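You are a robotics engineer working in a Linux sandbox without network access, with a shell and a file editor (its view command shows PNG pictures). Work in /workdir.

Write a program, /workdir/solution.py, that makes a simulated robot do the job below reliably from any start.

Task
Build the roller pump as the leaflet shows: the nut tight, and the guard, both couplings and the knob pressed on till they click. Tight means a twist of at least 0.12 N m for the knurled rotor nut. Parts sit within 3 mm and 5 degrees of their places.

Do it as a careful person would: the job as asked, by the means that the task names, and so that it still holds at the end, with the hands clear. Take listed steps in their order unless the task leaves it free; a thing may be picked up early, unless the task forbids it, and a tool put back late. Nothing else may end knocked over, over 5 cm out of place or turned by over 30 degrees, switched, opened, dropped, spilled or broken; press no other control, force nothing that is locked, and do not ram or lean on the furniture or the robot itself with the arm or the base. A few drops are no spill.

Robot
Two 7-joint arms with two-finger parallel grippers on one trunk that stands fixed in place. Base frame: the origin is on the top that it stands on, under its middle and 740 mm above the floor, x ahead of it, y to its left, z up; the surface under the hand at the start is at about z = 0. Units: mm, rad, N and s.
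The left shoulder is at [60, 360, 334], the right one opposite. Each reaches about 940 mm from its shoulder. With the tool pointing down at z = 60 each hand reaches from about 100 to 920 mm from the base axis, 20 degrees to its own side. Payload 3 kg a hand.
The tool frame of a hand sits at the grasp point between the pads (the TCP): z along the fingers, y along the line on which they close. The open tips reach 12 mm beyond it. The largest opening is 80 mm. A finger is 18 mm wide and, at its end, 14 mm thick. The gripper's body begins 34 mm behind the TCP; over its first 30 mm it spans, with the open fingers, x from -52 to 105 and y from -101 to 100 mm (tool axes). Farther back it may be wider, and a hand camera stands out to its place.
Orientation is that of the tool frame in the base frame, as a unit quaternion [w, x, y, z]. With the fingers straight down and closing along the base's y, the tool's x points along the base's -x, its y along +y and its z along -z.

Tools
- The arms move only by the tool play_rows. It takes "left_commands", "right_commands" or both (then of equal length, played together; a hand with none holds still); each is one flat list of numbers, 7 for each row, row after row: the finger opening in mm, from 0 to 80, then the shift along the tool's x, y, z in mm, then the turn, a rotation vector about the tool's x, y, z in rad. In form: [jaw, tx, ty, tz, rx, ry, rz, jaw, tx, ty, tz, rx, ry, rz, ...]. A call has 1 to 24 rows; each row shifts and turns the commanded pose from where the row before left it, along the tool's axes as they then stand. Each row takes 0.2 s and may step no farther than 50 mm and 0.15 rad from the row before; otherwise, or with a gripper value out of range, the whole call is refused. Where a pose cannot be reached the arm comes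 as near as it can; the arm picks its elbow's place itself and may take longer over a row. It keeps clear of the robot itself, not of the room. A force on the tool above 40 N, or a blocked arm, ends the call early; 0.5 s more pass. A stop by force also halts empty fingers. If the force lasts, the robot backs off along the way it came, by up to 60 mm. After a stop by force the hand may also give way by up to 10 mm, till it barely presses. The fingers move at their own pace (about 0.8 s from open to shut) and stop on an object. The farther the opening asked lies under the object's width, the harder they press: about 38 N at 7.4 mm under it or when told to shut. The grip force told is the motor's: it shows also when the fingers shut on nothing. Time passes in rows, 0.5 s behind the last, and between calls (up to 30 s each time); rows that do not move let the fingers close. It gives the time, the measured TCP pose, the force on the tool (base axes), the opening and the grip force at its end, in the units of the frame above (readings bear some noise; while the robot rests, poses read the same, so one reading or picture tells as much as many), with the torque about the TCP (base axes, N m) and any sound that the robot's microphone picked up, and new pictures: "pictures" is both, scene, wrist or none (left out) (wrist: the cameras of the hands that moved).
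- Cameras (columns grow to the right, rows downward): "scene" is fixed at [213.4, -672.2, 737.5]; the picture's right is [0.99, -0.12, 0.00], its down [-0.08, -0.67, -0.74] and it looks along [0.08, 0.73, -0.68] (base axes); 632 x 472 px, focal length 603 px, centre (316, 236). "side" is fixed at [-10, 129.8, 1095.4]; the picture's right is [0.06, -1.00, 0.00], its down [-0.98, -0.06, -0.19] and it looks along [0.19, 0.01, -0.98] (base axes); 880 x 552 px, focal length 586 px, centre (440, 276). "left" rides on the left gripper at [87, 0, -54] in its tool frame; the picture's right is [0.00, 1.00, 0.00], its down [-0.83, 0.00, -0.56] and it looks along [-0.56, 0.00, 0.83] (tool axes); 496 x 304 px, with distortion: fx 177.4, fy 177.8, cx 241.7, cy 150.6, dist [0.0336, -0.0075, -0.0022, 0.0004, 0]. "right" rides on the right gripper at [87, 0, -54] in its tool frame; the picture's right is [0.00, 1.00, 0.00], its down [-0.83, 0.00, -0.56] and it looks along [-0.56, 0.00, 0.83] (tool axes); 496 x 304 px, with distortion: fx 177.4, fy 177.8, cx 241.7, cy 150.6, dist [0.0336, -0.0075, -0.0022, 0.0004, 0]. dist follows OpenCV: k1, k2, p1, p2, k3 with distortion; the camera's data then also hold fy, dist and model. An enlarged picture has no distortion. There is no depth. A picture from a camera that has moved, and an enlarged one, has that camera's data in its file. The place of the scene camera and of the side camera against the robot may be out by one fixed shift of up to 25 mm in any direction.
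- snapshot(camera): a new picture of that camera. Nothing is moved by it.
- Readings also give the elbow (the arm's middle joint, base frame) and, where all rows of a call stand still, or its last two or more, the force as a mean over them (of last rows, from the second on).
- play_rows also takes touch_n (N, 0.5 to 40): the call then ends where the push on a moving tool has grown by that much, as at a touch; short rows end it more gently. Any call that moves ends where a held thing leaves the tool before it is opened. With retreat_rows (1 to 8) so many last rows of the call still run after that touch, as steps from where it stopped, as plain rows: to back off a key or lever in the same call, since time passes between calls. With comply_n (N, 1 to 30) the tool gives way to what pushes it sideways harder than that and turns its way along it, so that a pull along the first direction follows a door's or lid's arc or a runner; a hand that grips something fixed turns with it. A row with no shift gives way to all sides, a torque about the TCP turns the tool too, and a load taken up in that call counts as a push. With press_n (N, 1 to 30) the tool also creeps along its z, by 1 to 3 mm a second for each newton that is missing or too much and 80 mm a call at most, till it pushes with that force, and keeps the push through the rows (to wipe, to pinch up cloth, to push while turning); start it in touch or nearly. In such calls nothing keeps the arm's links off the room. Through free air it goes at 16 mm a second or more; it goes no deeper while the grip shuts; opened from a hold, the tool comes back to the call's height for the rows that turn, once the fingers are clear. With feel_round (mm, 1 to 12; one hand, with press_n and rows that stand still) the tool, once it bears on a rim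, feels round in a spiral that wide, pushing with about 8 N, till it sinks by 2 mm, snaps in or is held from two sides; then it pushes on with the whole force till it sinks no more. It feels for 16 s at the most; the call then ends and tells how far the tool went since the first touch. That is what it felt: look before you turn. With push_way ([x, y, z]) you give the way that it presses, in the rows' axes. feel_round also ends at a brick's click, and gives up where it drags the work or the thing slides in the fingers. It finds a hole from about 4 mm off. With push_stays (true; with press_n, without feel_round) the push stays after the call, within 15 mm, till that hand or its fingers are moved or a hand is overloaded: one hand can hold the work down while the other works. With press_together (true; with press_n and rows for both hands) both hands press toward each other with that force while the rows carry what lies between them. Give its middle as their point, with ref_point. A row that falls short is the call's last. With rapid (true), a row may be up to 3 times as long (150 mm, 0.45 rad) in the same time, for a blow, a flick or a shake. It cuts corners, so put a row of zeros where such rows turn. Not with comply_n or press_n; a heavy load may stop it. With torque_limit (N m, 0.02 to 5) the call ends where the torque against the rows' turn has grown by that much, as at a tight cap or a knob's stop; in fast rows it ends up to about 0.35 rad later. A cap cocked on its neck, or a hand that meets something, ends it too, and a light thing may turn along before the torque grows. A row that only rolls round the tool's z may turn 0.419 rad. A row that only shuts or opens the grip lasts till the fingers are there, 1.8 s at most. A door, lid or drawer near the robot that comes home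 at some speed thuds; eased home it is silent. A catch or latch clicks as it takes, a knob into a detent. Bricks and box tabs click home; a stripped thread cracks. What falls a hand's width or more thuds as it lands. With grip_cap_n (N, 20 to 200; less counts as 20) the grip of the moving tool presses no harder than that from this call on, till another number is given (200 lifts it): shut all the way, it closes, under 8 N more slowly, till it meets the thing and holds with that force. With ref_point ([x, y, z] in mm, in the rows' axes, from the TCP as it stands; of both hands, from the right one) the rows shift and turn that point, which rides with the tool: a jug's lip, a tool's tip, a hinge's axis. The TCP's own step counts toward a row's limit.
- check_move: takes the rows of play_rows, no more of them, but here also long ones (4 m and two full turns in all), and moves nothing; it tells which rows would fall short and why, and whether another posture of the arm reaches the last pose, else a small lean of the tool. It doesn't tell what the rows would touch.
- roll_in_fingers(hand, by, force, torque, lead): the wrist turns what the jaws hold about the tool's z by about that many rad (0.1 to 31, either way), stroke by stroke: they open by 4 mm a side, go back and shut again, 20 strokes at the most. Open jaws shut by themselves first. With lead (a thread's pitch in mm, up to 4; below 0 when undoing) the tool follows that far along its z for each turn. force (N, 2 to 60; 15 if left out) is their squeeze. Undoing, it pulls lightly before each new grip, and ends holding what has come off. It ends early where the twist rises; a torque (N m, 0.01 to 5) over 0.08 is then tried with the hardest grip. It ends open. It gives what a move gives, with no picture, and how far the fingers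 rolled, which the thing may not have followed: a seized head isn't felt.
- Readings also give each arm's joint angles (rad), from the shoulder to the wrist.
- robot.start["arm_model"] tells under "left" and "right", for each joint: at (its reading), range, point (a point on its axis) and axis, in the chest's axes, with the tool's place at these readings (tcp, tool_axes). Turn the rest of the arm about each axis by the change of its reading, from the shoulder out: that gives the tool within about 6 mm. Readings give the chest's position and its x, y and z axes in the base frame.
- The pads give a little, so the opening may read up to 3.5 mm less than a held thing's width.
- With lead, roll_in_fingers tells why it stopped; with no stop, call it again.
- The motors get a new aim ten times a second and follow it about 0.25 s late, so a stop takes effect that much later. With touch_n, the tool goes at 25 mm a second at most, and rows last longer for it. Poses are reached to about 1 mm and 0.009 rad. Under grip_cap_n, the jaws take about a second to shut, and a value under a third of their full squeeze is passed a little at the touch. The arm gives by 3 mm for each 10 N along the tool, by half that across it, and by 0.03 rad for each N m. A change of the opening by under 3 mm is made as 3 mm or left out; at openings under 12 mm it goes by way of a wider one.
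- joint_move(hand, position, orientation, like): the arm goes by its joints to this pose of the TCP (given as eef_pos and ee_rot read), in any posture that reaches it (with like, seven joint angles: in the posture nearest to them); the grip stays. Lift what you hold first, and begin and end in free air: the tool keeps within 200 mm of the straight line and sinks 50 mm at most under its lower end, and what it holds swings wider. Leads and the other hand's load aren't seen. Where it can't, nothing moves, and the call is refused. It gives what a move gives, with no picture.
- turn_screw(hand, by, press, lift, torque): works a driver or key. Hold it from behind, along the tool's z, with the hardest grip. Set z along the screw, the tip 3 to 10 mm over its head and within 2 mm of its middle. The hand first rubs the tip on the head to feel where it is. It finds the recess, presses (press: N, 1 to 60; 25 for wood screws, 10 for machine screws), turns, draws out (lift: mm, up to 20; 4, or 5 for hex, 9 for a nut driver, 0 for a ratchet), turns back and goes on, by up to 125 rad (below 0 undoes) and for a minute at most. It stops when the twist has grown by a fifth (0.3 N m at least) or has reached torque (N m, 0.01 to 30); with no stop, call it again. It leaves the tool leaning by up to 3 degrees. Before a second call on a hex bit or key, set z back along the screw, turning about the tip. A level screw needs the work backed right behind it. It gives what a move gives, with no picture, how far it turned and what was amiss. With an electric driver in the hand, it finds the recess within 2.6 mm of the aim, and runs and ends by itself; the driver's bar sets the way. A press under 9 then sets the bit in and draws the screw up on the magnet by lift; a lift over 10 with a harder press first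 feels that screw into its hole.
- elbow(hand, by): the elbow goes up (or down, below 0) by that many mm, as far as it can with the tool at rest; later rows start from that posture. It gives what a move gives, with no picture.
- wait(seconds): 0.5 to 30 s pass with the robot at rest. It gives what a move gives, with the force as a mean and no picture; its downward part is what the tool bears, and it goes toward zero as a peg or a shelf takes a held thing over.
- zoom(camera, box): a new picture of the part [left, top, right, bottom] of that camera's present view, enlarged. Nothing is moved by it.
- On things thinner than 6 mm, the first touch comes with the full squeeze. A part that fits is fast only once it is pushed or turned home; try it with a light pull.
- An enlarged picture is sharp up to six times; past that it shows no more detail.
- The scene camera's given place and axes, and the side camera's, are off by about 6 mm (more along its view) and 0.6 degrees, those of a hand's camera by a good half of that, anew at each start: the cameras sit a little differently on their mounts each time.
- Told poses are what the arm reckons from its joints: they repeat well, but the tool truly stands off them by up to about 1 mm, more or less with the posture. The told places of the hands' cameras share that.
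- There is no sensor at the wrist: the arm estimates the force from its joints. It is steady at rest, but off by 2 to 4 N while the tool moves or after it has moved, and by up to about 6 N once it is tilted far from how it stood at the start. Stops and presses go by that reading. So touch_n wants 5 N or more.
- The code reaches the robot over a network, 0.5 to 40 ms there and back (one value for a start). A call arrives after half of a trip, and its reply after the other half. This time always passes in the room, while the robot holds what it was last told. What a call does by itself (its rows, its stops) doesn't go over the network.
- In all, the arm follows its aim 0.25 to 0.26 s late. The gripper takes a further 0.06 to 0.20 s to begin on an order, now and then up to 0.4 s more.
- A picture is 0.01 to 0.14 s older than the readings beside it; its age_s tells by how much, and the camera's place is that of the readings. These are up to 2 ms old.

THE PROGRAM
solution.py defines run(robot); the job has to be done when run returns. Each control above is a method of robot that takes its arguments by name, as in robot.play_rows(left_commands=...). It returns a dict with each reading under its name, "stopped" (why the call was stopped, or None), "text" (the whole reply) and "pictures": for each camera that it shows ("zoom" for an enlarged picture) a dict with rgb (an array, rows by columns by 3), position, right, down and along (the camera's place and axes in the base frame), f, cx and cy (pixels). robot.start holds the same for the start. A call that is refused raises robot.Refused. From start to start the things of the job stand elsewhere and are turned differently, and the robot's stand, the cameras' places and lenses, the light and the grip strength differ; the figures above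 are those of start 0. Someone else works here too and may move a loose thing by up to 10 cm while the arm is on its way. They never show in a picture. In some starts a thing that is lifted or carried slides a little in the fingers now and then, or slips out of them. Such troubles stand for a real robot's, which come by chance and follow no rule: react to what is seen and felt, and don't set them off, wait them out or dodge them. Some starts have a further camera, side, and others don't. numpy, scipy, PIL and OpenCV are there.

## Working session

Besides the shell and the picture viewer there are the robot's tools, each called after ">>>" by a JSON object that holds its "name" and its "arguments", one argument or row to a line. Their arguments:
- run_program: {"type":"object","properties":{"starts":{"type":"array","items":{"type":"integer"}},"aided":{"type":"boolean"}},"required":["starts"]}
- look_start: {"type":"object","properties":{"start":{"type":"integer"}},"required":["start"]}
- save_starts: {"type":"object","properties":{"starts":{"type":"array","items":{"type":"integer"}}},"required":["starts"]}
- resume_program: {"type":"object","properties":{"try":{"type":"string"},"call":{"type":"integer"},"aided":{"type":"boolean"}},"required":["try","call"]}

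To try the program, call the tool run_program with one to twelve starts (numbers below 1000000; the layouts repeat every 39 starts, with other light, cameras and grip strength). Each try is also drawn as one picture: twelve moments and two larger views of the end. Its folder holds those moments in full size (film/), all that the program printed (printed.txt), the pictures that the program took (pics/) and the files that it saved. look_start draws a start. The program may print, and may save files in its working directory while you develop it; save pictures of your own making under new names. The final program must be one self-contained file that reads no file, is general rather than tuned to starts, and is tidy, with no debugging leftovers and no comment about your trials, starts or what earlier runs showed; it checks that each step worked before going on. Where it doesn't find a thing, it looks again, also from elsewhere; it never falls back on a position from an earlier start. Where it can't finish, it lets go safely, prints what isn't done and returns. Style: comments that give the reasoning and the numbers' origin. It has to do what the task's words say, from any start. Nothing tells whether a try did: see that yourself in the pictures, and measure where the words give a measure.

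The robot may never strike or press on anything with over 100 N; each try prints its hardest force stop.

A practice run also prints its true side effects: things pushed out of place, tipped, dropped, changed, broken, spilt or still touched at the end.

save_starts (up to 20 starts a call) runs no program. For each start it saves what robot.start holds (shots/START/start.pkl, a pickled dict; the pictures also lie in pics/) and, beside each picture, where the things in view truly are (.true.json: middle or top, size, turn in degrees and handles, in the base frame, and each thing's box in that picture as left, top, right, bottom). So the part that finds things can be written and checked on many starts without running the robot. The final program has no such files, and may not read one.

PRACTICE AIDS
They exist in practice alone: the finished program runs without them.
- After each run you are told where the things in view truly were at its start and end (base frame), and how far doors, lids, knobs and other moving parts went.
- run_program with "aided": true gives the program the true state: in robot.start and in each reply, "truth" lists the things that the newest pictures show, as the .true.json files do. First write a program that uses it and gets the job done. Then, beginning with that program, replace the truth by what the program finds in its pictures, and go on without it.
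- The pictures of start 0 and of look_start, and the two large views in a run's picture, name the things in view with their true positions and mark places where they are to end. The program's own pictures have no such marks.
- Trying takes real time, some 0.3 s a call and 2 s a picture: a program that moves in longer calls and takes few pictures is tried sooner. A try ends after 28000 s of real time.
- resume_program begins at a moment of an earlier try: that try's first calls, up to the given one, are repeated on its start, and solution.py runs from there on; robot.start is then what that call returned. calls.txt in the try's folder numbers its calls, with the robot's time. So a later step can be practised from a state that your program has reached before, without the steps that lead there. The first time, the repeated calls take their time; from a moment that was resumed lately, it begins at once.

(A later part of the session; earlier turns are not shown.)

```bash
cd /workdir && cat src/40_views.py src/50_finding.py src/55_linkage.py
```

```text
# ---------------------------------------------------------------------------------------------
# Pictures, and fitting a shape's edges to them
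# ---------------------------------------------------------------------------------------------

class View:
    """An enlarged (so undistorted) picture of a hand camera, with the tool's pose at the time."""

    def __init__(self, picture, tool, camera, scene=()):
        self.rgb, self.tool, self.camera, self.scene = picture["rgb"], tool, camera, list(scene)
        self.focal = picture["f"]
        self.centre = np.array([picture["cx"], picture["cy"]]) - 0.5  # to pixel indices
        self.size = np.array(self.rgb.shape[1::-1])
        lab = cv2.cvtColor(self.rgb.astype(np.float32) / 255, cv2.COLOR_RGB2Lab)
        # Colour counts for more than brightness, since shadows change only the latter.
        self.lab = cv2.GaussianBlur(lab * np.float32([1, 1.5, 1.5]), (0, 0), 0.8)

    @property
    def pose(self):
        return self.tool @ self.camera.mount

    @property
    def eye(self):
        return self.pose[:3, 3]

    def depth(self, points):
        return apply(inverse(self.pose), points)[..., 2]

    def project(self, points):
        local = apply(inverse(self.pose), points)
        return local[..., :2] / np.maximum(local[..., 2:], 1) * self.focal + self.centre

    def on_level(self, pixels, height):
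        """Where the rays of these pixels meet the level plane at that height."""
        slopes = (np.asarray(pixels, float) - self.centre) / self.focal
        rays = np.concatenate([slopes, np.ones_like(slopes[..., :1])], -1) @ self.pose[:3, :3].T
        return self.eye + rays * (height - self.eye[2]) / np.minimum(rays[..., 2:], -1e-3)

    def holds(self, pixels, margin=3):
        return ((pixels > margin) & (pixels < self.size - 1 - margin)).all(-1)

    def sample(self, image, pixels):
        pixels = pixels.astype(np.float32)
        return cv2.remap(image, pixels[..., 0], pixels[..., 1], cv2.INTER_LINEAR,
                         borderMode=cv2.BORDER_REPLICATE)

    def edges(self, solids, place, scene=()):
        """Points (base frame) on the shape's visible lines, and their normals in the picture."""
        eye = apply(inverse(place), self.eye)
        spacing = 5 * max(self.depth(place[:3, 3]), 60) / self.focal  # a point every 5 pixels
        lines = [line for solid in solids if solid.drawn for line in solid.edges(eye, spacing)]
        points = apply(place, np.vstack([line[0] for line in lines]))
        tangents = np.vstack([line[1] for line in lines]) @ place[:3, :3].T
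        keep = self.holds(self.project(points))
        keep[keep] = ~hidden_by([(solids, place), *scene, *self.scene], points[keep], self.eye)
        points, tangents = points[keep], tangents[keep]
        along = self.project(points + 0.1 * tangents) - self.project(points)
        along /= norm(along)[:, None] + 1e-9
        return points, np.column_stack([-along[:, 1], along[:, 0]])

    def nearest_edges(self, points, normals, reach):
        """How far along each normal the best edge within reach (pixels) lies, and its contrast."""
        offsets = np.arange(-reach - 1, reach + 1.01, 0.5)
        line = self.project(points)[:, None] + offsets[:, None] * normals[:, None]
        aside = 1.5 * normals[:, None, ::-1] * [1, -1]
        colours = sum(self.sample(self.lab, line + k * aside) for k in (-1, 0, 1)) / 3
        contrast = norm(colours[:, 2:] - colours[:, :-2])
        left, middle, right = contrast[:, :-2], contrast[:, 1:-1], contrast[:, 2:]
        offsets = offsets[2:-2]
        merit = np.sqrt(middle) * np.exp(-0.8 * (offsets / reach) ** 2)
        merit[(middle < left) | (middle <= right)] = 0
        best = np.arange(len(points)), merit.argmax(1)
        bend = np.minimum(left[best] - 2 * middle[best] + right[best], -1e-6)
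        fine = np.clip(0.25 * (left[best] - right[best]) / bend, -0.5, 0.5)
        return offsets[best[1]] + fine, np.where(merit[best] > 0, middle[best], 0)


def support(solids, place, views, scene=()):
    """The share of the shape's visible lines that have an edge in the pictures, 0 to 1."""
    hits = []
    for view in views:
        points, normals = view.edges(solids, place, scene)
        if len(points):
            offsets, contrast = view.nearest_edges(points, normals, 3)
            found = (view.project(points) + offsets[:, None] * normals)[None]
            along = normals[:, ::-1] * [0.5, -0.5]
            crossing = norm(view.sample(view.lab, found + along) - view.sample(view.lab, found - along))
            # Grain and wood give contrasts up to about 1. A true edge lies within 1.5 pixels,
            # and the colour changes across it rather than along it.
            hits.append(np.clip(contrast - 0.8 - 1.5 * crossing[0], 0, 1)
                        * np.clip(2 - np.abs(offsets), 0, 1))
    return float(np.concatenate(hits).mean()) if sum(map(len, hits)) > 12 else 0.0


def best_of(solids, place, changes, view, blur, scene=()):
    """The pose after that one of the changes (base frame) which lays most lines on edges.

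    An edge counts if it lies within `blur` (mm) of the line.
    """
    points, normals = view.edges(solids, place, scene)
    if len(points) < 5:
        return place
    pixels = view.project(apply_each(changes, points))
    across = normals * max(0.75, blur * view.focal / view.depth(place[:3, 3]))
    contrast = norm(view.sample(view.lab, pixels + across) - view.sample(view.lab, pixels - across))
    return changes[np.sqrt(np.minimum(contrast, 15)).mean(1).argmax()] @ place


def slide(solids, place, view, reach, scene=()):
    """The pose, shifted level by up to `reach`, that suits the picture best."""
    for span in (reach, reach / 4):
        shifts = [shift(*way) for way in grid([-span] * 2, [span] * 2, span / 8, 0).reshape(-1, 3)]
        place = best_of(solids, place, shifts, view, span / 12, scene)
    return place


def fit(solids, place, views, freedom, reach, scene=(), about=None, mount_freedom=(0,) * 6):
    """Move a shape till its lines lie on the pictures' edges; returns its pose.

    `freedom` is how far (mm, rad) it may be off along and about its own axes, or those of the
    pose `about`; `reach` (mm) is how far edges are looked for at first. With `mount_freedom`,
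    the mount of the views' camera is adjusted too.
    """
    frame = place if about is None else about
    within = inverse(frame) @ place
    spread = np.array([*freedom, *mount_freedom], float)
    free = spread > 0
    total = np.zeros(12)
    for share in (1, 0.8, 0.6, 0.4, 0.25, 0.15, 0, 0):
        rows, misses, weights, scales = [], [], [], []
        for view in views:
            points, normals = view.edges(solids, place, scene)
            if len(points) < 5:
                continue
            seen = apply(inverse(view.pose), points)
            pixels = max(2.5, share * reach * view.focal / seen[:, 2].mean())
            offsets, contrast = view.nearest_edges(points, normals, pixels)
            # How each point moves along its normal as it moves in the camera's frame.
            slope = np.column_stack([normals, -(normals * seen[:, :2]).sum(1) / seen[:, 2]])
            slope *= view.focal / seen[:, 2:]
            own = slope @ view.pose[:3, :3].T @ frame[:3, :3]
            rows.append(np.hstack([own, np.cross(apply(inverse(frame), points), own),
                                   -slope, -np.cross(seen, slope)]))
            misses.append(offsets)
            weights.append(np.clip(contrast / 3, 0, 1) ** 2)
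            scales.append(np.full(len(points), pixels))
        if not rows:
            break
        rows = np.vstack(rows)[:, free]
        misses, weights, scales = map(np.concatenate, (misses, weights, scales))
        step = np.zeros(12)
        # Neighbouring points share their errors, so each counts a tenth against the prior.
        for tolerance in (0.8, 0.5, 0.35, 0.3, 0.3):
            left = (misses - rows @ step[free]) / (tolerance * scales)
            weighted = rows.T * (0.1 * weights / (1 + left ** 2) ** 2)
            step[free] = np.linalg.solve(weighted @ rows + np.diag(spread[free] ** -2),
                                         weighted @ misses - total[free] / spread[free] ** 2)
        total += step
        frame = moved(frame, step[:6])
        place = frame @ within
        views[0].camera.mount = moved(views[0].camera.mount, step[6:])
    return place



# ---------------------------------------------------------------------------------------------
# Finding things: patches of colour say where to look, the outline says what is there
# ---------------------------------------------------------------------------------------------

WORK_AREA = np.array([[-40.0, -640.0], [660.0, 640.0]])  # what lies beyond is out of reach

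# Hue (degrees), its tolerance and least strength, in log colour ratios against the table's wood.
# Taking them against the wood cancels the camera's colour cast and exposure.
HUES = {"red": (5, 22, 0.25), "orange": (-42, 24, 0.25), "yellow": (-90, 22, 0.25),
        "teal": (168, 26, 0.22), "blue": (120, 22, 0.42)}


def shows(view, points, scene=()):
    """Which of the points lie in the picture, with nothing known in front of them."""
    seen = view.holds(view.project(points)) & (view.depth(points) > 20)
    seen[seen] = ~hidden_by([*scene, *view.scene], points[seen], view.eye)
    return seen


def colours(view, scene=()):
    """For each colour name, a picture that is 1 where the view has that colour."""
    red, green, blue = cv2.split(np.log(cv2.GaussianBlur(np.float32(view.rgb), (0, 0), 0.8) + 8))
    tones = np.dstack([green, red - green, blue - green])
    table = grid(*WORK_AREA, 12, 0).reshape(-1, 3)
    table = table[shows(view, table, scene)]
    wood = view.sample(tones, view.project(table)[None])[0] if len(table) > 9 else tones[::9, ::9]
    light, warm, cool = cv2.split(tones - np.median(wood.reshape(-1, 3), 0))
    hue, strength = np.degrees(np.arctan2(cool, warm)), np.hypot(warm, cool)
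    masks = {name: (np.abs(wrap(hue - middle, 360)) < tolerance) & (strength > least)
             for name, (middle, tolerance, least) in HUES.items()}
    masks["dark"] = (light < -0.5) & (strength < 0.42) & (cool > -0.03)
    # Wood is warm, so whatever has no colour of its own looks bluish beside it.
    masks["grey"] = masks["dark"] | (np.abs(hue - 115) < 35) & (strength > 0.065) & (strength < 0.42)
    masks["not wood"] = masks["dark"] | (strength > 0.09)
    return {name: np.float32(mask) for name, mask in masks.items()}


def patches(view, mask, band):
    """Middles of the patches in a mask that fill the band and stand free of their surroundings."""
    inner, outer, height = band
    corners = view.on_level(view.size * [[0, 0], [0, 1], [1, 0], [1, 1]], height)[:, :2]
    low, high = np.maximum(corners.min(0), WORK_AREA[0]), np.minimum(corners.max(0), WORK_AREA[1])
    if (high - low < 4).any():
        return []
    points = grid(low, high, 2, height)
    pixels = view.project(points)
    flat = view.sample(mask, pixels) * view.holds(pixels)
    distance = norm(grid([-outer - 9] * 2, [outer + 9] * 2, 2, 0))
    inside = (distance >= inner) & (distance <= outer)
    beside = (distance <= outer + 9) & ((distance < inner - 3) | (distance > outer + 3))
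    merit = cv2.filter2D(flat, -1, np.float32(inside / inside.sum() - beside / beside.sum()))
    merit = cv2.GaussianBlur(merit, (0, 0), 1)
    peaks = (merit > 0.15) & (merit == cv2.dilate(merit, np.ones((int(outer) | 1,) * 2)))
    return points[peaks][np.argsort(-merit[peaks])] - height * UP


def filled(view, mask, kind, places):
    """For each pose of the part, the share of it that falls on the mask."""
    pixels = view.project(apply_each(places, kind.cloud))
    return (view.sample(mask, pixels) * view.holds(pixels)).mean(1)


def settle(kind, place, view, reach, scene=()):
    """Fit a part that may slide and turn on the level face it rests on; returns a Thing."""
    place = slide(kind.solids, place, view, reach, scene)
    pivot = shift(*apply(place, [0, 0, kind.height / 2]))
    turns = kind.period or Thing(kind, place).lying
    freedom = 3, 3, 0, 0, 0, 0.15 if turns else 0
    reach = 2 + kind.radius / 25 if turns else 0.6
    place = fit(kind.solids, place, [view], freedom, reach, scene, about=pivot)
    return Thing(kind, place, support(kind.solids, place, [view], scene))


def recognise(kind, view, masks, spot, scene=()):
    """The part of this kind that best explains the patch at the spot, or None."""
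    # Blurred by a millimetre, a patch is filled best by a pose that is centred on it.
    mask, found = cv2.GaussianBlur(masks[kind.colour], (0, 0), view.focal / view.depth(spot)), []
    for rest in kind.rests:
        period = WHOLE if Thing(kind, rest).lying else kind.period
        yaws = np.arange(0, period, 0.1) if period else [0]
        slack = max(4, kind.radius / 8)
        spots = (spot + grid([-slack] * 2, [slack] * 2, slack / 3, 0)).reshape(-1, 3)
        places = np.array([turn(z=yaw) @ rest for yaw in yaws])[:, None].repeat(len(spots), 1)
        places[..., :3, 3] += spots
        places = places.reshape(-1, 4, 4)
        shares = filled(view, mask, kind, places)
        if shares.max() > 0.2:
            thing = settle(kind, places[shares.argmax()], view, slack, scene)
            thing.score *= 0.7 + 0.3 * view.holds(view.project(apply(thing.place, kind.cloud))).mean()
            thing.score *= 1 if rest is kind.rests[0] else 0.8  # in doubt, it rests as usual
            found.append(thing)
    return max(found, key=lambda thing: thing.score, default=None)


def sightings(kinds, views, scene=()):
    """All parts of these kinds that the views may show on the table, some of them doubtful.

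    Big parts come first, so that their ports and pins aren't taken for small parts.
    """
    masks, scene, found = [colours(view, scene) for view in views], list(scene), []
    for kind in sorted(kinds, key=lambda kind: -kind.radius):
        seen = []
        for view, mask in zip(views, masks):
            spots = np.reshape(patches(view, mask[kind.colour], kind.band), (-1, 3))
            hidden = hidden_by([*scene, *view.scene], spots + kind.band[2] * UP, view.eye)
            seen += [recognise(kind, view, mask, spot, scene) for spot in spots[~hidden][:10]]
        seen = distinct(thing for thing in seen
                        if thing and thing.score > 0.4 and gap(scene, thing.middle) > 6)
        if kind.radius > 30 and seen and seen[0].score > 0.6:
            seen = seen[:1]  # there is only one of each of the big parts
            scene.append((kind.solids, seen[0].place))
        found += seen
    return distinct(found)


def distinct(things):
    """The best of those sightings that would stand in each other's place."""
    kept = []
    for thing in sorted(things, key=lambda thing: -thing.score):
        if all(norm(thing.middle - other.middle) > 15 for other in kept):
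            kept.append(thing)
    return kept


# A leaflet is an A3 sheet that leans back by 138 mm over its height of 265 mm. Its frame lies in
# the middle of its lower edge, with x up the face and z out of it. It slides at a touch too light
# to be felt, so its solid is 6 mm too big all round, which is how well it is located.
LEAFLET = [block(155, 216, -90, 6, at=(150, 0))]
LEAFLET_LEAN = turn(y=-np.arctan2(265, 138))


def find_leaflets(views):
    """Poses of the leaflets: 420 mm of lower edge, with paper behind it and wood before it."""
    across = np.arange(-200, 201, 20)
    paper = apply(LEAFLET_LEAN, [(x, y, 0) for x in (5, 14) for y in across])
    front = [(x, y, 0) for x in (-14, -5) for y in across]
    ends = apply(LEAFLET_LEAN, [(x, side * y, 0) for x in (4, 9) for y in (220, 235, 250)
                                for side in (-1, 1)])
    points = grid((250, -1200), (800, 1200), 4, 0)
    votes = np.zeros(points.shape[:2], np.float32)
    for view in views:
        seen = shows(view, points.reshape(-1, 3)).reshape(votes.shape)
        votes += (2 * view.sample(colours(view)["not wood"], view.project(points)) - 1) * seen
    votes = np.clip(votes, -1, 1)
    merits, yaws = [], np.arange(-0.3, 0.31, 0.03)
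    for yaw in yaws:
        kernel = np.zeros((141, 141), np.float32)
        for probes, weight in ((paper, 0.5), (front, -0.35), (ends, -0.15)):
            cells = np.round(apply(turn(z=yaw), probes) / 4).astype(int) + 70
            np.add.at(kernel, (cells[:, 1], cells[:, 0]), weight / len(cells))
        merits.append(cv2.filter2D(votes, -1, kernel, borderType=cv2.BORDER_CONSTANT))
    merits, found = np.array(merits) * (np.abs(points[..., 0] - 490) < 120), []
    while merits.max() > 0.45:
        k, row, column = np.unravel_index(merits.argmax(), merits.shape)
        found.append(upright(*points[row, column], yaws[k]) @ LEAFLET_LEAN)
        merits[:, max(row - 90, 0):row + 90] = 0
    return found


def wall(leaflets):
    """The wall behind the table: beyond the leaflets' props, which are 200 mm deep."""
    x = max((place[0, 3] + 200 for place in leaflets), default=620)
    return [block(500, 2000, 0, 2000)], shift(x + 500)


# What stands of the robot itself on the table: the camera mast, and each arm's foot and column.
FOOT = [block(80, 80, 0, 15, at=(-80, 0)), block(22, 95, 0, 15, corner=15),
        block(75, 60, 0, 110, corner=30, at=(-75, 0)), post(76, 0, 100), post(60, 100, 334)]
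ROBOT = [([post(48, 0, 55), post(32, 55, 126), block(75, 20, 90, 102, 12, at=(-17, 0))], pose()),
         ([post(24, 0, 900)], shift(z=100) @ turn(y=-0.2)),
         (FOOT, shift(60, 360)), (FOOT, shift(60, -360))]


# ---------------------------------------------------------------------------------------------
# An arm's joints and links. A posture is seven joint angles; all works on arrays of postures.
# ---------------------------------------------------------------------------------------------

# The links as balls. Each rides on a joint, and lies so far from that joint's point along its
# axis and along the axis of another joint: joint, mm, other joint, mm, radius.
LINKS = np.array([(0, -80, 1, -40, 58), (1, -75, 0, 0, 56), (1, 0, 0, 0, 56), (1, 75, 0, 0, 56),
                  (2, -230, 1, 35, 60), (2, -160, 1, 0, 58), (2, -90, 1, 0, 58),
                  (3, -55, 2, 0, 56), (3, 55, 2, 0, 56), (3, 25, 2, -50, 62), (3, -25, 4, 50, 62),
                  (4, -280, 5, 0, 58), (4, -215, 5, 10, 56), (4, -150, 5, 55, 40),
                  (4, -85, 5, 85, 36), (5, 75, 4, 0, 55), (5, 0, 4, 0, 55)])
ELBOW, WRIST = 7, 14  # the first balls of these parts of the arm


class Linkage:
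    def __init__(self, start, side):
        model = start["arm_model"][side]
        chest = pose(start["chest position"], np.transpose(start["chest axes"]))
        self.points = apply(chest, model["point"])
        self.axes = np.array(model["axis"]) @ chest[:3, :3].T
        self.axes /= norm(self.axes)[:, None]
        self.zero, self.limits = np.array(model["at"]), np.transpose(model["range"])
        self.tool = chest @ pose(model["tcp"], np.transpose(model["tool_axes"]))
        self.twists = np.zeros((7, 4, 4))
        self.twists[:, :3, :3] = np.cross(np.eye(3), self.axes[:, None])
        self.twists[:, :3, 3] = np.cross(self.points, self.axes)
        self.sense = np.sign(self.axes[0, 2])  # the left arm is the right one's mirror image
        joint, along, other, aside, _ = LINKS.T
        self.centres = self.points[joint] + self.sense * (along[:, None] * self.axes[joint]
                                                          + aside[:, None] * self.axes[other])

    def frames(self, postures):
        """How each link has moved since the start: an array of postures by 7 by 4 by 4."""
        angles = (postures - self.zero)[..., None, None]
        frames = (np.eye(4) + np.sin(angles) * self.twists
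                  + (1 - np.cos(angles)) * (self.twists @ self.twists))
        for k in range(1, 7):
            frames[..., k, :, :] = frames[..., k - 1, :, :] @ frames[..., k, :, :]
        return frames

    def tools(self, postures):
        return self.frames(postures)[..., 6, :, :] @ self.tool

    def balls(self, postures):
        frames = self.frames(postures)[..., LINKS[:, 0], :3, :]
        return (frames[..., :3] @ self.centres[..., None])[..., 0] + frames[..., 3]

    def solve(self, tool, postures, rounds):
        """Bring postures towards a tool pose as rows do, by the least turning of the joints.

        Returns them, and by how many mm each misses the pose. A radian counts as 300 mm.
        """
        for left in range(rounds, -1, -1):
            frames = self.frames(postures)
            tools = frames[:, 6] @ self.tool
            turns = Rotation.from_matrix(tool[:3, :3] @ tools[:, :3, :3].transpose(0, 2, 1))
            misses = np.hstack([tool[:3, 3] - tools[:, :3, 3], 300 * turns.as_rotvec()])
            if left:
                axes = (frames[..., :3, :3] @ self.axes[..., None])[..., 0]
                points = (frames[..., :3, :3] @ self.points[..., None])[..., 0] + frames[..., :3, 3]
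                effects = np.dstack([np.cross(axes, tools[:, None, :3, 3] - points), 300 * axes])
                system = effects.transpose(0, 2, 1) @ effects + 50 * np.eye(6)
                steps = (effects @ np.linalg.solve(system, misses[..., None]))[..., 0]
                steps /= np.maximum(norm(steps) / 0.5, 1)[:, None]
                postures = np.clip(postures + steps, *self.limits)
        return postures, norm(misses)
```

```bash
cd /workdir && cat src/60_arm.py src/70_planning.py
```

```text
# ---------------------------------------------------------------------------------------------
# An arm with its hand and camera
# ---------------------------------------------------------------------------------------------

DOWN = pose(axes=np.diag([-1.0, 1.0, -1.0]))  # fingers down, camera on the robot's side
TOUCH = 8.0  # N: twice what the force reading is off by in a move


def hand_pose(position, yaw=0.0, tilt=0.0):
    """A tool pose: fingers down, turned by yaw, then leaned so that the camera rises."""
    return shift(*position) @ turn(z=yaw) @ DOWN @ turn(y=tilt)


def picture_axes(picture):
    u, _, v = np.linalg.svd(np.column_stack([picture[k] for k in ("right", "down", "along")]))
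    return u @ v


class Camera:
    """A hand camera. `told` is its given pose in the tool frame, `mount` the calibrated one."""

    def __init__(self, picture, tool):
        self.told = inverse(tool) @ pose(picture["position"], picture_axes(picture))
        self.mount = self.told.copy()
        self.matrix = np.array([[picture["f"], 0, picture["cx"]],
                                [0, picture.get("fy", picture["f"]), picture["cy"]], [0, 0, 1]])
        self.distortion = np.array(picture.get("dist", np.zeros(5)), float)
        self.size = np.array(picture["rgb"].shape[1::-1])

    def box_round(self, points):
        """The smallest box of the picture's shape, inside it, round points in the tool frame."""
        local = apply(inverse(self.mount), points)
        local[:, 2] = np.maximum(local[:, 2], norm(local[:, :2]) / 2)  # keep the lens model valid
        pixels = cv2.projectPoints(local, np.zeros(3), np.zeros(3), self.matrix, self.distortion)
        low, high = pixels[0][:, 0].min(0), pixels[0][:, 0].max(0)
        half = self.size / 2 * np.clip(((high - low) / self.size).max(), 1 / 6, 1)  # sharp to 6 x
        middle = np.clip((low + high) / 2, half, self.size - half)
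        return [int(round(edge)) for edge in (*(middle - half), *(middle + half))]


class Arm:
    def __init__(self, robot, side):
        self.robot, self.side, self.outward = robot, side, 1 if side == "left" else -1
        self.linkage = Linkage(robot.start, side)
        self.shoulder = self.linkage.points[0]
        self.wrist_middle = self.linkage.sense * self.linkage.limits[:, 6].mean()
        self.hold = pose()  # the pose of a carried part in the tool frame
        self.clicked = False  # whether a push fit was heard to click, and not to come off since
        self.note(robot.start)
        self.aim, self.jaw = self.tool, 80.0
        self.camera = Camera(robot.start["pictures"][side], self.tool)

    def note(self, reply):
        self.reply = reply
        w, x, y, z = reply[f"{self.side}_ee_rot"]
        self.tool = pose(reply[f"{self.side}_eef_pos"], Rotation.from_quat([x, y, z, w]).as_matrix())
        self.width = reply[f"{self.side}_gripper_width"]
        self.force = np.array(reply.get(f"{self.side}_mean force", reply[f"{self.side}_force"]))
        self.joints = np.array(reply[f"{self.side}_joint angles"])
        for heard in re.findall("heard:.*", reply.get("text", "")):
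            for sound in re.findall("snap|click|pop", heard):
                self.clicked = sound != "pop"

    @staticmethod
    def rows(poses, jaw):
        """The rows that lead from each of the poses to the next."""
        steps = [inverse(a) @ b for a, b in itertools.pairwise(poses)]
        return [[min(jaw, 80), *step[:3, 3], *rotation_vector(step)] for step in steps]

    def commands(self, rows):
        return {f"{self.side}_commands": [float(value) for row in rows for value in row]}

    def play(self, rows, **options):
        """Play rows, 24 to a call; returns why they were stopped, or None."""
        for first in range(0, len(rows), 24):
            self.note(self.robot.play_rows(**self.commands(rows[first:first + 24]),
                                           pictures="none", **options))
            if self.reply["stopped"]:
                self.aim = self.tool  # after a stop, the next rows start from where the tool is
                break
        return self.reply["stopped"]

    def still(self, count):
        return [[min(self.jaw, 80), 0, 0, 0, 0, 0, 0]] * count

    def move(self, *path, jaw=None, step=40.0, swing=0.14, rest=0, **options):
        """Go through the poses; returns why the move was stopped, or None."""
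        self.jaw = self.jaw if jaw is None else jaw
        for _ in range(5):
            poses = between(self.aim, path, step, swing)
            stopped = self.play(self.rows(poses, self.jaw) + self.still(rest), **options)
            if "near the robot's body" not in (stopped or ""):
                break
            # The arm keeps farther from the mast than check_move reckons with. A lower elbow
            # takes it away from there, and the rest of the path can be played.
            self.note(self.robot.elbow(hand=self.side, by=-40))
            self.aim = self.tool
            reached = np.abs((poses - self.tool) * [100, 100, 100, 1]).sum((1, 2)).argmin()
            path = poses[min(reached + 1, len(poses) - 1):]
        # The aim carries over from call to call, unless the arm was stopped or fell short.
        self.aim = self.tool if stopped or not self.is_at(path[-1], 2.5) else path[-1]
        return stopped

    def ease(self, goal, step=4.0):
        """Go gently near things, stopping at a touch; returns whether the move was stopped.

        The drives stop up to 0.7 mm short, and by the same while they keep their direction, so
        the hand aims off by as much as it missed last time.
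        """
        return self.move(shift(*self.aim[:3, 3] - self.tool[:3, 3]) @ goal, step=step, swing=0.05,
                         touch_n=TOUCH)

    def set_jaw(self, jaw):
        self.jaw = jaw
        if self.play(self.still(1)):  # a stop halts the fingers too
            self.play(self.still(1))

    def push(self, force):
        """Push straight down, up to that force or a click; then ease off.

        The arm is a spring of 3 to 6 N a millimetre, so lowering its aim by 1 mm at a time raises
        the force without the overshoot that press_n has on a hard seat.
        """
        for _ in range(30):
            poses = self.aim, shift(z=-1) @ self.aim
            self.aim = poses[1]
            stopped = self.play(self.rows(poses, self.jaw) + self.still(3))
            note('    push', self.tool[2, 3], self.aim[2, 3], self.force) if force > 10 else 0  #DEV
            if stopped or self.clicked or self.force[2] > force:
                break
        # Some push is left on, since even a small pull draws a fit off again.
        self.move(shift(z=-0.5) @ self.tool, step=2)

    def feel_for_hole(self):
        """Press lightly and feel round in a small spiral, till the part drops on."""
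        self.play(self.still(5), press_n=8, feel_round=2,
                  push_way=[float(value) for value in -self.tool[2, :3]])
        pushed = self.tool
        # The aim is left as far below the tool as the arm gives, 0.3 mm for each newton.
        self.aim = pushed if self.reply["stopped"] else shift(z=-0.3 * self.force[2]) @ pushed
        self.move(pushed)

    def roll(self, angle, torque):
        """Screw on what the fingers hold, by that angle or up to that twist; they end open."""
        self.note(self.robot.roll_in_fingers(hand=self.side, by=angle, torque=torque, lead=1))
        self.aim, self.jaw = self.tool, self.width

    @property
    def lost_load(self):
        return "left the tool" in (self.reply.get("stopped") or "")

    def is_at(self, goal, within):
        error = inverse(goal) @ self.tool
        return norm(error[:3, 3]) < within and norm(rotation_vector(error)) < within / 60

    def reaches(self, path, jaw=None):
        """Whether the arm can go through these poses, clear of the robot itself."""
        rows = self.rows(between(self.aim, path, 1000, 3), self.jaw if jaw is None else jaw)
        try:
            return "fall short" not in self.robot.check_move(**self.commands(rows))["text"]
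        except self.robot.Refused:
            return False

    def hop(self, posture):
        """Go by the joints to a posture near the present one; returns whether the arm arrived."""
        goal = self.linkage.tools(posture)
        x, y, z, w = Rotation.from_matrix(goal[:3, :3]).as_quat().tolist()
        try:
            self.note(self.robot.joint_move(hand=self.side, position=goal[:3, 3].tolist(),
                                            orientation=[w, x, y, z], like=posture.tolist()))
        except self.robot.Refused:
            note('   hop refused', self.side, goal[:3, 3], posture, str(sys.exc_info()[1])[:200])  #DEV
            return False
        note('   hop off', self.joints - posture) if np.abs(self.joints - posture).max() > 0.08 else 0  #DEV
        self.aim = goal if self.is_at(goal, 2.5) else self.tool
        return not self.reply["stopped"] and np.abs(self.joints - posture).max() < 0.3

    def polar(self, tool):
        """A tool pose's distance and bearing from the shoulder, and the wrist's turn in it.

        The last two are what the first and the last joint read, or in the left arm their opposites.
        """
        level = tool[:2, 3] - self.shoulder[:2]
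        bearing = np.arctan2(level[1], level[0])
        yaw = np.arctan2(-tool[0, 1], tool[1, 1])
        return norm(level), bearing, self.wrist_middle + wrap(bearing - yaw - self.wrist_middle)

    def way(self, start, goal, height):
        """Poses that lead to the goal: up, round the shoulder at that height, and down again.

        The hand turns the way that keeps the wrist within its range.
        """
        ends = np.array([[*self.polar(end), max(end[2, 3], height)] for end in (start, goal)])
        _, sweep, twist, _ = ends[1] - ends[0]
        yaw = sweep - twist
        rest = rotation_vector(inverse(turn(z=yaw) @ start) @ goal)
        path = []
        for share in np.linspace(0, 1, 2 + int(max(abs(sweep) / 0.45, abs(yaw) / 1.5))):
            radius, bearing, _, z = ends[0] + share * (ends[1] - ends[0])
            axes = turn(z=share * yaw) @ start @ turn(*share * rest)
            level = self.shoulder[:2] + radius * np.array([np.cos(bearing), np.sin(bearing)])
            level[0] = min(level[0], max(start[0, 3], goal[0, 3], 380))  # short of the leaflet
            path.append(pose((*level, z), axes[:3, :3]))
        return path[int(start[2, 3] >= height):] + [goal] * int(goal[2, 3] < height)

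    def look(self, points):
        """An enlarged picture of the region round these points (base frame)."""
        box = self.camera.box_round(apply(inverse(self.tool), points))
        picture = self.robot.zoom(camera=self.side, box=box)["pictures"]["zoom"]
        # A picture's axes are told ten times as finely as the tool's own.
        tool = pose(self.tool[:3, 3], picture_axes(picture) @ self.camera.told[:3, :3].T)
        view = View(picture, tool, self.camera, [(fingers(self.width), tool)])
        DUMP(self, view, picture)  #DEV
        return view


def fingers(width):
    """The fingers in the tool frame, as far as they hide things from the camera."""
    parts = []
    for side in (-1, 1):
        parts.append(block(9.5, 7.5, -9.5, 12.5, at=(0, side * (width / 2 + 7.3))))
        parts.append(block(12, 12, -38, -9.5, at=(0, side * (width / 2 + 16))))
    return parts


def ball(centre, radius):
    """Six points that stand for a ball, for framing a picture."""
    return np.asarray(centre, float) + radius * np.vstack([np.eye(3), -np.eye(3)])


# ---------------------------------------------------------------------------------------------
# Choosing poses, postures and ways. The robot keeps clear of itself but not of the room, so the
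# room is checked here, with the hand and the arm as clusters of balls.
# ---------------------------------------------------------------------------------------------

# Balls as x, y, z (tool frame, jaws shut) and radius. All but the fingers have 2 mm to spare.
FINGER = np.array([(x, y, z, 4) for x in (-5, 0, 5) for y in (4, 10) for z in (8, 2, -4)]
                  + [(0, 14, -16, 12), (0, 17, -29, 12)])
HAND = np.array([*((x, y, z, 22) for x in (-11, 11) for y in np.linspace(-82, 82, 9)
                   for z in (-57, -83)),
                 (92, 0, -62, 22), (62, 0, -80, 20),  # the camera and its bracket
                 (-40, -12, -69, 18), (-40, 12, -69, 18),  # the plug
                 (0, 0, -130, 48), (0, 0, -170, 55), (0, 0, -215, 62), (0, 0, -255, 62)])
RADII = np.concatenate([LINKS[:, 4], HAND[:, 3]])
# The robot refuses a pose that comes nearer than this to the foot or the column of either arm.
KEEP_OFF = ROBOT + [([block(128, 94, 0, 158, corner=85, at=(-33, 0)), post(65, 0, 334)], shift(60, y))
                    for y in (-360, 360)]
CLUTTER = ([block(2000, 2000, 0, 45)], pose())  # loose things may be anywhere on the table
# An arm stays under the mast's head, and close to the table's rear edge.
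BOUNDS = ([block(2000, 2000, 900, 2000), block(500, 2000, 0, 900, at=(-980, 0))], pose())
CHANCE = np.random.default_rng(0)
SCATTER = CHANCE.normal(size=(48, 7)) * np.linspace(0, 1, 48)[:, None] ** 0.5
SEED_SPREAD = np.array([0.7, 0.4, 0.9, 0.2, 0.9, 0.4, 0.6])
TUCKED = np.array([0, -0.4, 0, 2.3, 0, 1.25, 0])  # the hand points down, 430 mm out and 400 mm up
TOO_MUCH = 20.0  # the strain of a posture that can't be taken


def clearance(tools, opening, scene, load=()):
    """For each tool pose, the least gap from the hand and its load (points) to the scene.

    The opening of the jaws is one for all, or one for each pose.
    """
    tools = np.asarray(tools)
    body = apply_each(tools, HAND[:, :3])
    # Only fingers and load are meant to come down to the table.
    gaps = [np.minimum(gap(scene, body), body[..., 2]) - HAND[:, 3],
            gap(scene, apply_each(tools, np.reshape(load, (-1, 3))))]
    apart = np.reshape(opening, (-1, 1, 1)) / 2 * tools[:, None, :3, 1]
    for side in (-1, 1):
        centres = apply_each(tools, FINGER[:, :3] * [1, side, 1]) + side * apart
        gaps.append(gap(scene, centres) - FINGER[:, 3])
    return np.hstack(gaps).min(1)


def awkwardness(arm, tools):
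    """A quick guess at how hard each pose is for the arm, to try the likely ones first."""
    # The arm brings the point 207 mm behind the TCP from 200 to 800 mm from the shoulder.
    stretch = norm(apply_each(tools, np.array([[0, 0, -207]]))[:, 0] - arm.shoulder)
    cost = np.maximum(330 - stretch, 0) / 40 + np.maximum(stretch - 720, 0) / 20
    cost[(stretch < 200) | (stretch > 810)] = np.inf
    twist = np.array([arm.polar(tool)[2] - arm.wrist_middle for tool in tools])
    gaps = (gap(KEEP_OFF, apply_each(tools, HAND[:, :3])) - HAND[:, 3]).min(1)
    cost[gaps < 0] = np.inf
    return (cost + 0.04 * twist ** 2 + 3 * np.maximum(np.abs(twist) - 2.4, 0)
            + np.maximum(20 - gaps, 0) / 6)


def ranked(arm, tools, opening, scene, extra=0.0):
    """(cost, index) of the tool poses that touch nothing and may be in reach, easiest first."""
    tools = np.asarray(tools)
    costs = awkwardness(arm, tools) + extra
    likely = np.flatnonzero(costs < 25)
    if len(likely) == 0:
        return []
    gaps = clearance(tools[likely], np.broadcast_to(opening, len(costs))[likely], scene)
    costs = costs[likely] + 6 / np.maximum(gaps, 1)
    return sorted((cost, index) for cost, index, room in zip(costs, likely, gaps) if room > 1)


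def bulk(arm, postures):
    """For each posture, the centres of the balls of the arm and its hand."""
    return np.hstack([arm.linkage.balls(postures),
                      apply_each(arm.linkage.tools(postures), HAND[:, :3])])


class Space:
    """An arm among what it has to keep clear of: a scene, the robot's frame and the other arm."""

    def __init__(self, arm, scene, other_arm, opening=80.0, load=()):
        self.arm, self.linkage, self.scene = arm, arm.linkage, [*scene, BOUNDS]
        self.other_arm, self.opening, self.load = other_arm, opening, load

    def clearance(self, tools):
        return clearance(tools, self.opening, [*self.scene, CLUTTER], self.load)

    def gaps(self, postures):
        """For each posture, the least gap from the links to the scene, and that to the robot."""
        balls = bulk(self.arm, postures)
        links = balls[:, ELBOW:len(LINKS)]
        room = np.minimum(gap(self.scene, links), links[..., 2] - 30) - LINKS[ELBOW:, 4]
        # The robot keeps its arms 12 mm apart, and a hand 8 mm from its own upper arm.
        body = cdist(balls.reshape(-1, 3), self.other_arm) - RADII - 12
        body = body.min(1).reshape(-1, len(RADII))
        body[:, ELBOW:] = np.minimum(body, gap(KEEP_OFF, balls))[:, ELBOW:]
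        own = norm(balls[:, WRIST:, None] - balls[:, None, :ELBOW]) - RADII[:ELBOW] - 8
        body[:, WRIST:] = np.minimum(body[:, WRIST:], own.min(2))
        return room.min(1), (body - RADII).min(1)

    def follow(self, postures, poses):
        """How rows would take the arm through the poses from each of these postures.

        Returns postures and strains, each as an array of poses by starts. The strain grows as
        things get tight, and with the roll of upper arm and forearm, which puts things out of reach.
        """
        track, misses = [], []
        for tool in poses:
            postures, miss = self.linkage.solve(tool, postures, 3)
            track.append(postures)
            misses.append(miss)
        postures = np.vstack(track)
        room, body = self.gaps(postures)
        spare = np.abs(postures[:, None] - self.linkage.limits).min((1, 2))
        # Each of these reaches 1 at the last that will do.
        tight = np.max([(45 - room) / 37, (35 - body) / 32, (0.25 - spare) / 0.23,
                        np.hstack(misses) / 3], 0)
        strains = 8 * tight ** 2 + TOO_MUCH * (tight > 1) + 0.6 * norm(postures[:, [2, 4]]) ** 2
        return np.array(track), strains.reshape(len(poses), -1)

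    def easiest(self, path):
        """The posture at the first pose from which the others are easiest, and their strain."""
        _, bearing, twist = self.arm.polar(path[0])
        sense = self.linkage.sense
        seeds = [sense * bearing, 0, 0, 2.2, 0, 1.0, sense * twist] + SCATTER * SEED_SPREAD
        postures, _ = self.linkage.solve(path[0], np.clip(seeds, *self.linkage.limits), 20)
        track, strains = self.follow(postures, between(path[0], path[1:], 25, 0.14))
        best = strains.max(0).argmin()
        return track[0, best], strains[:, best].max()

    def route(self, goal, onward, most):
        """The lowest clear path for rows to the goal, or None. Low, a slipped part won't fall far.

        It must leave the arm in a posture with at most that strain, there and at the onward poses.
        """
        arm = self.arm
        wanted = min(14, self.clearance([arm.aim, goal]).min() - 1)
        for height in (0, 130, 170, 220, 300, 400):
            path = arm.way(arm.aim, goal, height)
            poses = between(arm.aim, path, 15, 0.14)
            if self.clearance(poses).min() > wanted:
                _, strains = self.follow(arm.joints[None], poses + between(goal, onward, 25, 0.14))
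                if (strains.max() < max(TOO_MUCH, strains[0, 0] + 1)
                        and strains[len(poses):].max() < most
                        and arm.reaches([*path, *onward], self.opening)):
                    return path
        return None

    def headroom(self, posture):
        """How far rows can easily raise the hand towards z = 220, and the posture up there."""
        tool = self.linkage.tools(posture)
        rises = np.linspace(0, max(220 - tool[2, 3], 0), 8)
        track, strains = self.follow(posture[None], [shift(z=rise) @ tool for rise in rises])
        last = np.cumprod(strains[:, 0] < strains[0, 0] + 3).sum() - 1
        return rises[last], track[last, 0]

    def margins(self, postures):
        """For each posture, the least gap from arm, hand and load to the scene and to the robot."""
        (room, body), tools = self.gaps(postures), self.linkage.tools(postures)
        tips = apply_each(tools, np.outer((-1, 0, 1), (0, self.opening / 2, 0)))
        own = norm(tips[:, :, None] - self.linkage.balls(postures)[:, None, :ELBOW]) - RADII[:ELBOW]
        fingers = np.minimum(own.min(2) - 40, gap(KEEP_OFF, tips) - 10).min(1)
        return np.column_stack([np.minimum(room, self.clearance(tools)), np.minimum(body, fingers)])

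    def hops(self, start, end):
        """Postures that lead clear of everything from one posture to another, or None.

        A tree of ways grows from each end, towards postures that are scattered between the ends
        and the tucked arm, till the two trees meet.
        """
        def line(a, b, step):
            return np.linspace(a, b, int(norm(b - a) / step) + 2)

        def farthest(a, b):
            """How far the arm gets from a towards b. Near the ends it makes do with their margins."""
            postures = line(a, b, 0.05)
            wanted = margins - 2 + cdist(postures, ends)[..., None] * [30, 10]
            clear = (self.margins(postures) > np.minimum(wanted.min(1), [30, 15])).all(1)
            return postures[max(np.cumprod(clear).sum() - 1, 0)]

        ends = np.array([start, end])
        margins, trees = self.margins(ends), ([[start]], [[end]])
        for k in range(500):
            aim = start + CHANCE.random() * (end - start)
            aim[1:6] += CHANCE.random() * (TUCKED - aim)[1:6]
            aim = np.clip(aim + CHANCE.normal(0, min(k / 20, 0.7), 7), *self.linkage.limits * 0.97)
            aim[1] = max(aim[1], -1)  # leaning farther back, joint_move may flip the shoulder over
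            for tree in (trees[k % 2], trees[1 - k % 2]):
                way = min(tree, key=lambda way: norm(way[-1] - aim))
                aim = farthest(way[-1], aim)
                tree.append([*way, aim])
            if np.allclose(trees[0][-1][-1], trees[1][-1][-1]):
                corners, hops = trees[0][-1] + trees[1][-1][-2::-1], [start]
                while len(corners) > 1:  # cut corners, in hops so short that joint_move goes straight
                    cut = next((j for j in range(len(corners) - 1, 1, -1)
                                if np.allclose(farthest(corners[0], corners[j]), corners[j])), 1)
                    hops += list(line(corners[0], corners[cut], 0.9)[1:])
                    corners = corners[cut:]
                return hops[1:]
        return None

    def swing(self, posture):
        """Rise, go by the joints, and come down in that posture; returns whether all went well."""
        arm = self.arm
        drop, end = self.headroom(posture)
        for _ in range(3):  # where the robot refuses one way, it may well take another
            rise, start = self.headroom(arm.joints)
            hops = self.hops(start, end)
            note('   swing', arm.side, rise, drop, hops and len(hops))  #DEV
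            if not hops or arm.move(shift(z=rise) @ arm.aim, step=20):
                return False
            if all(arm.hop(hop) for hop in hops):
                return not arm.move(shift(z=-drop) @ arm.aim, step=20, rest=1)
            if arm.reply["stopped"]:
                break
        return False
```

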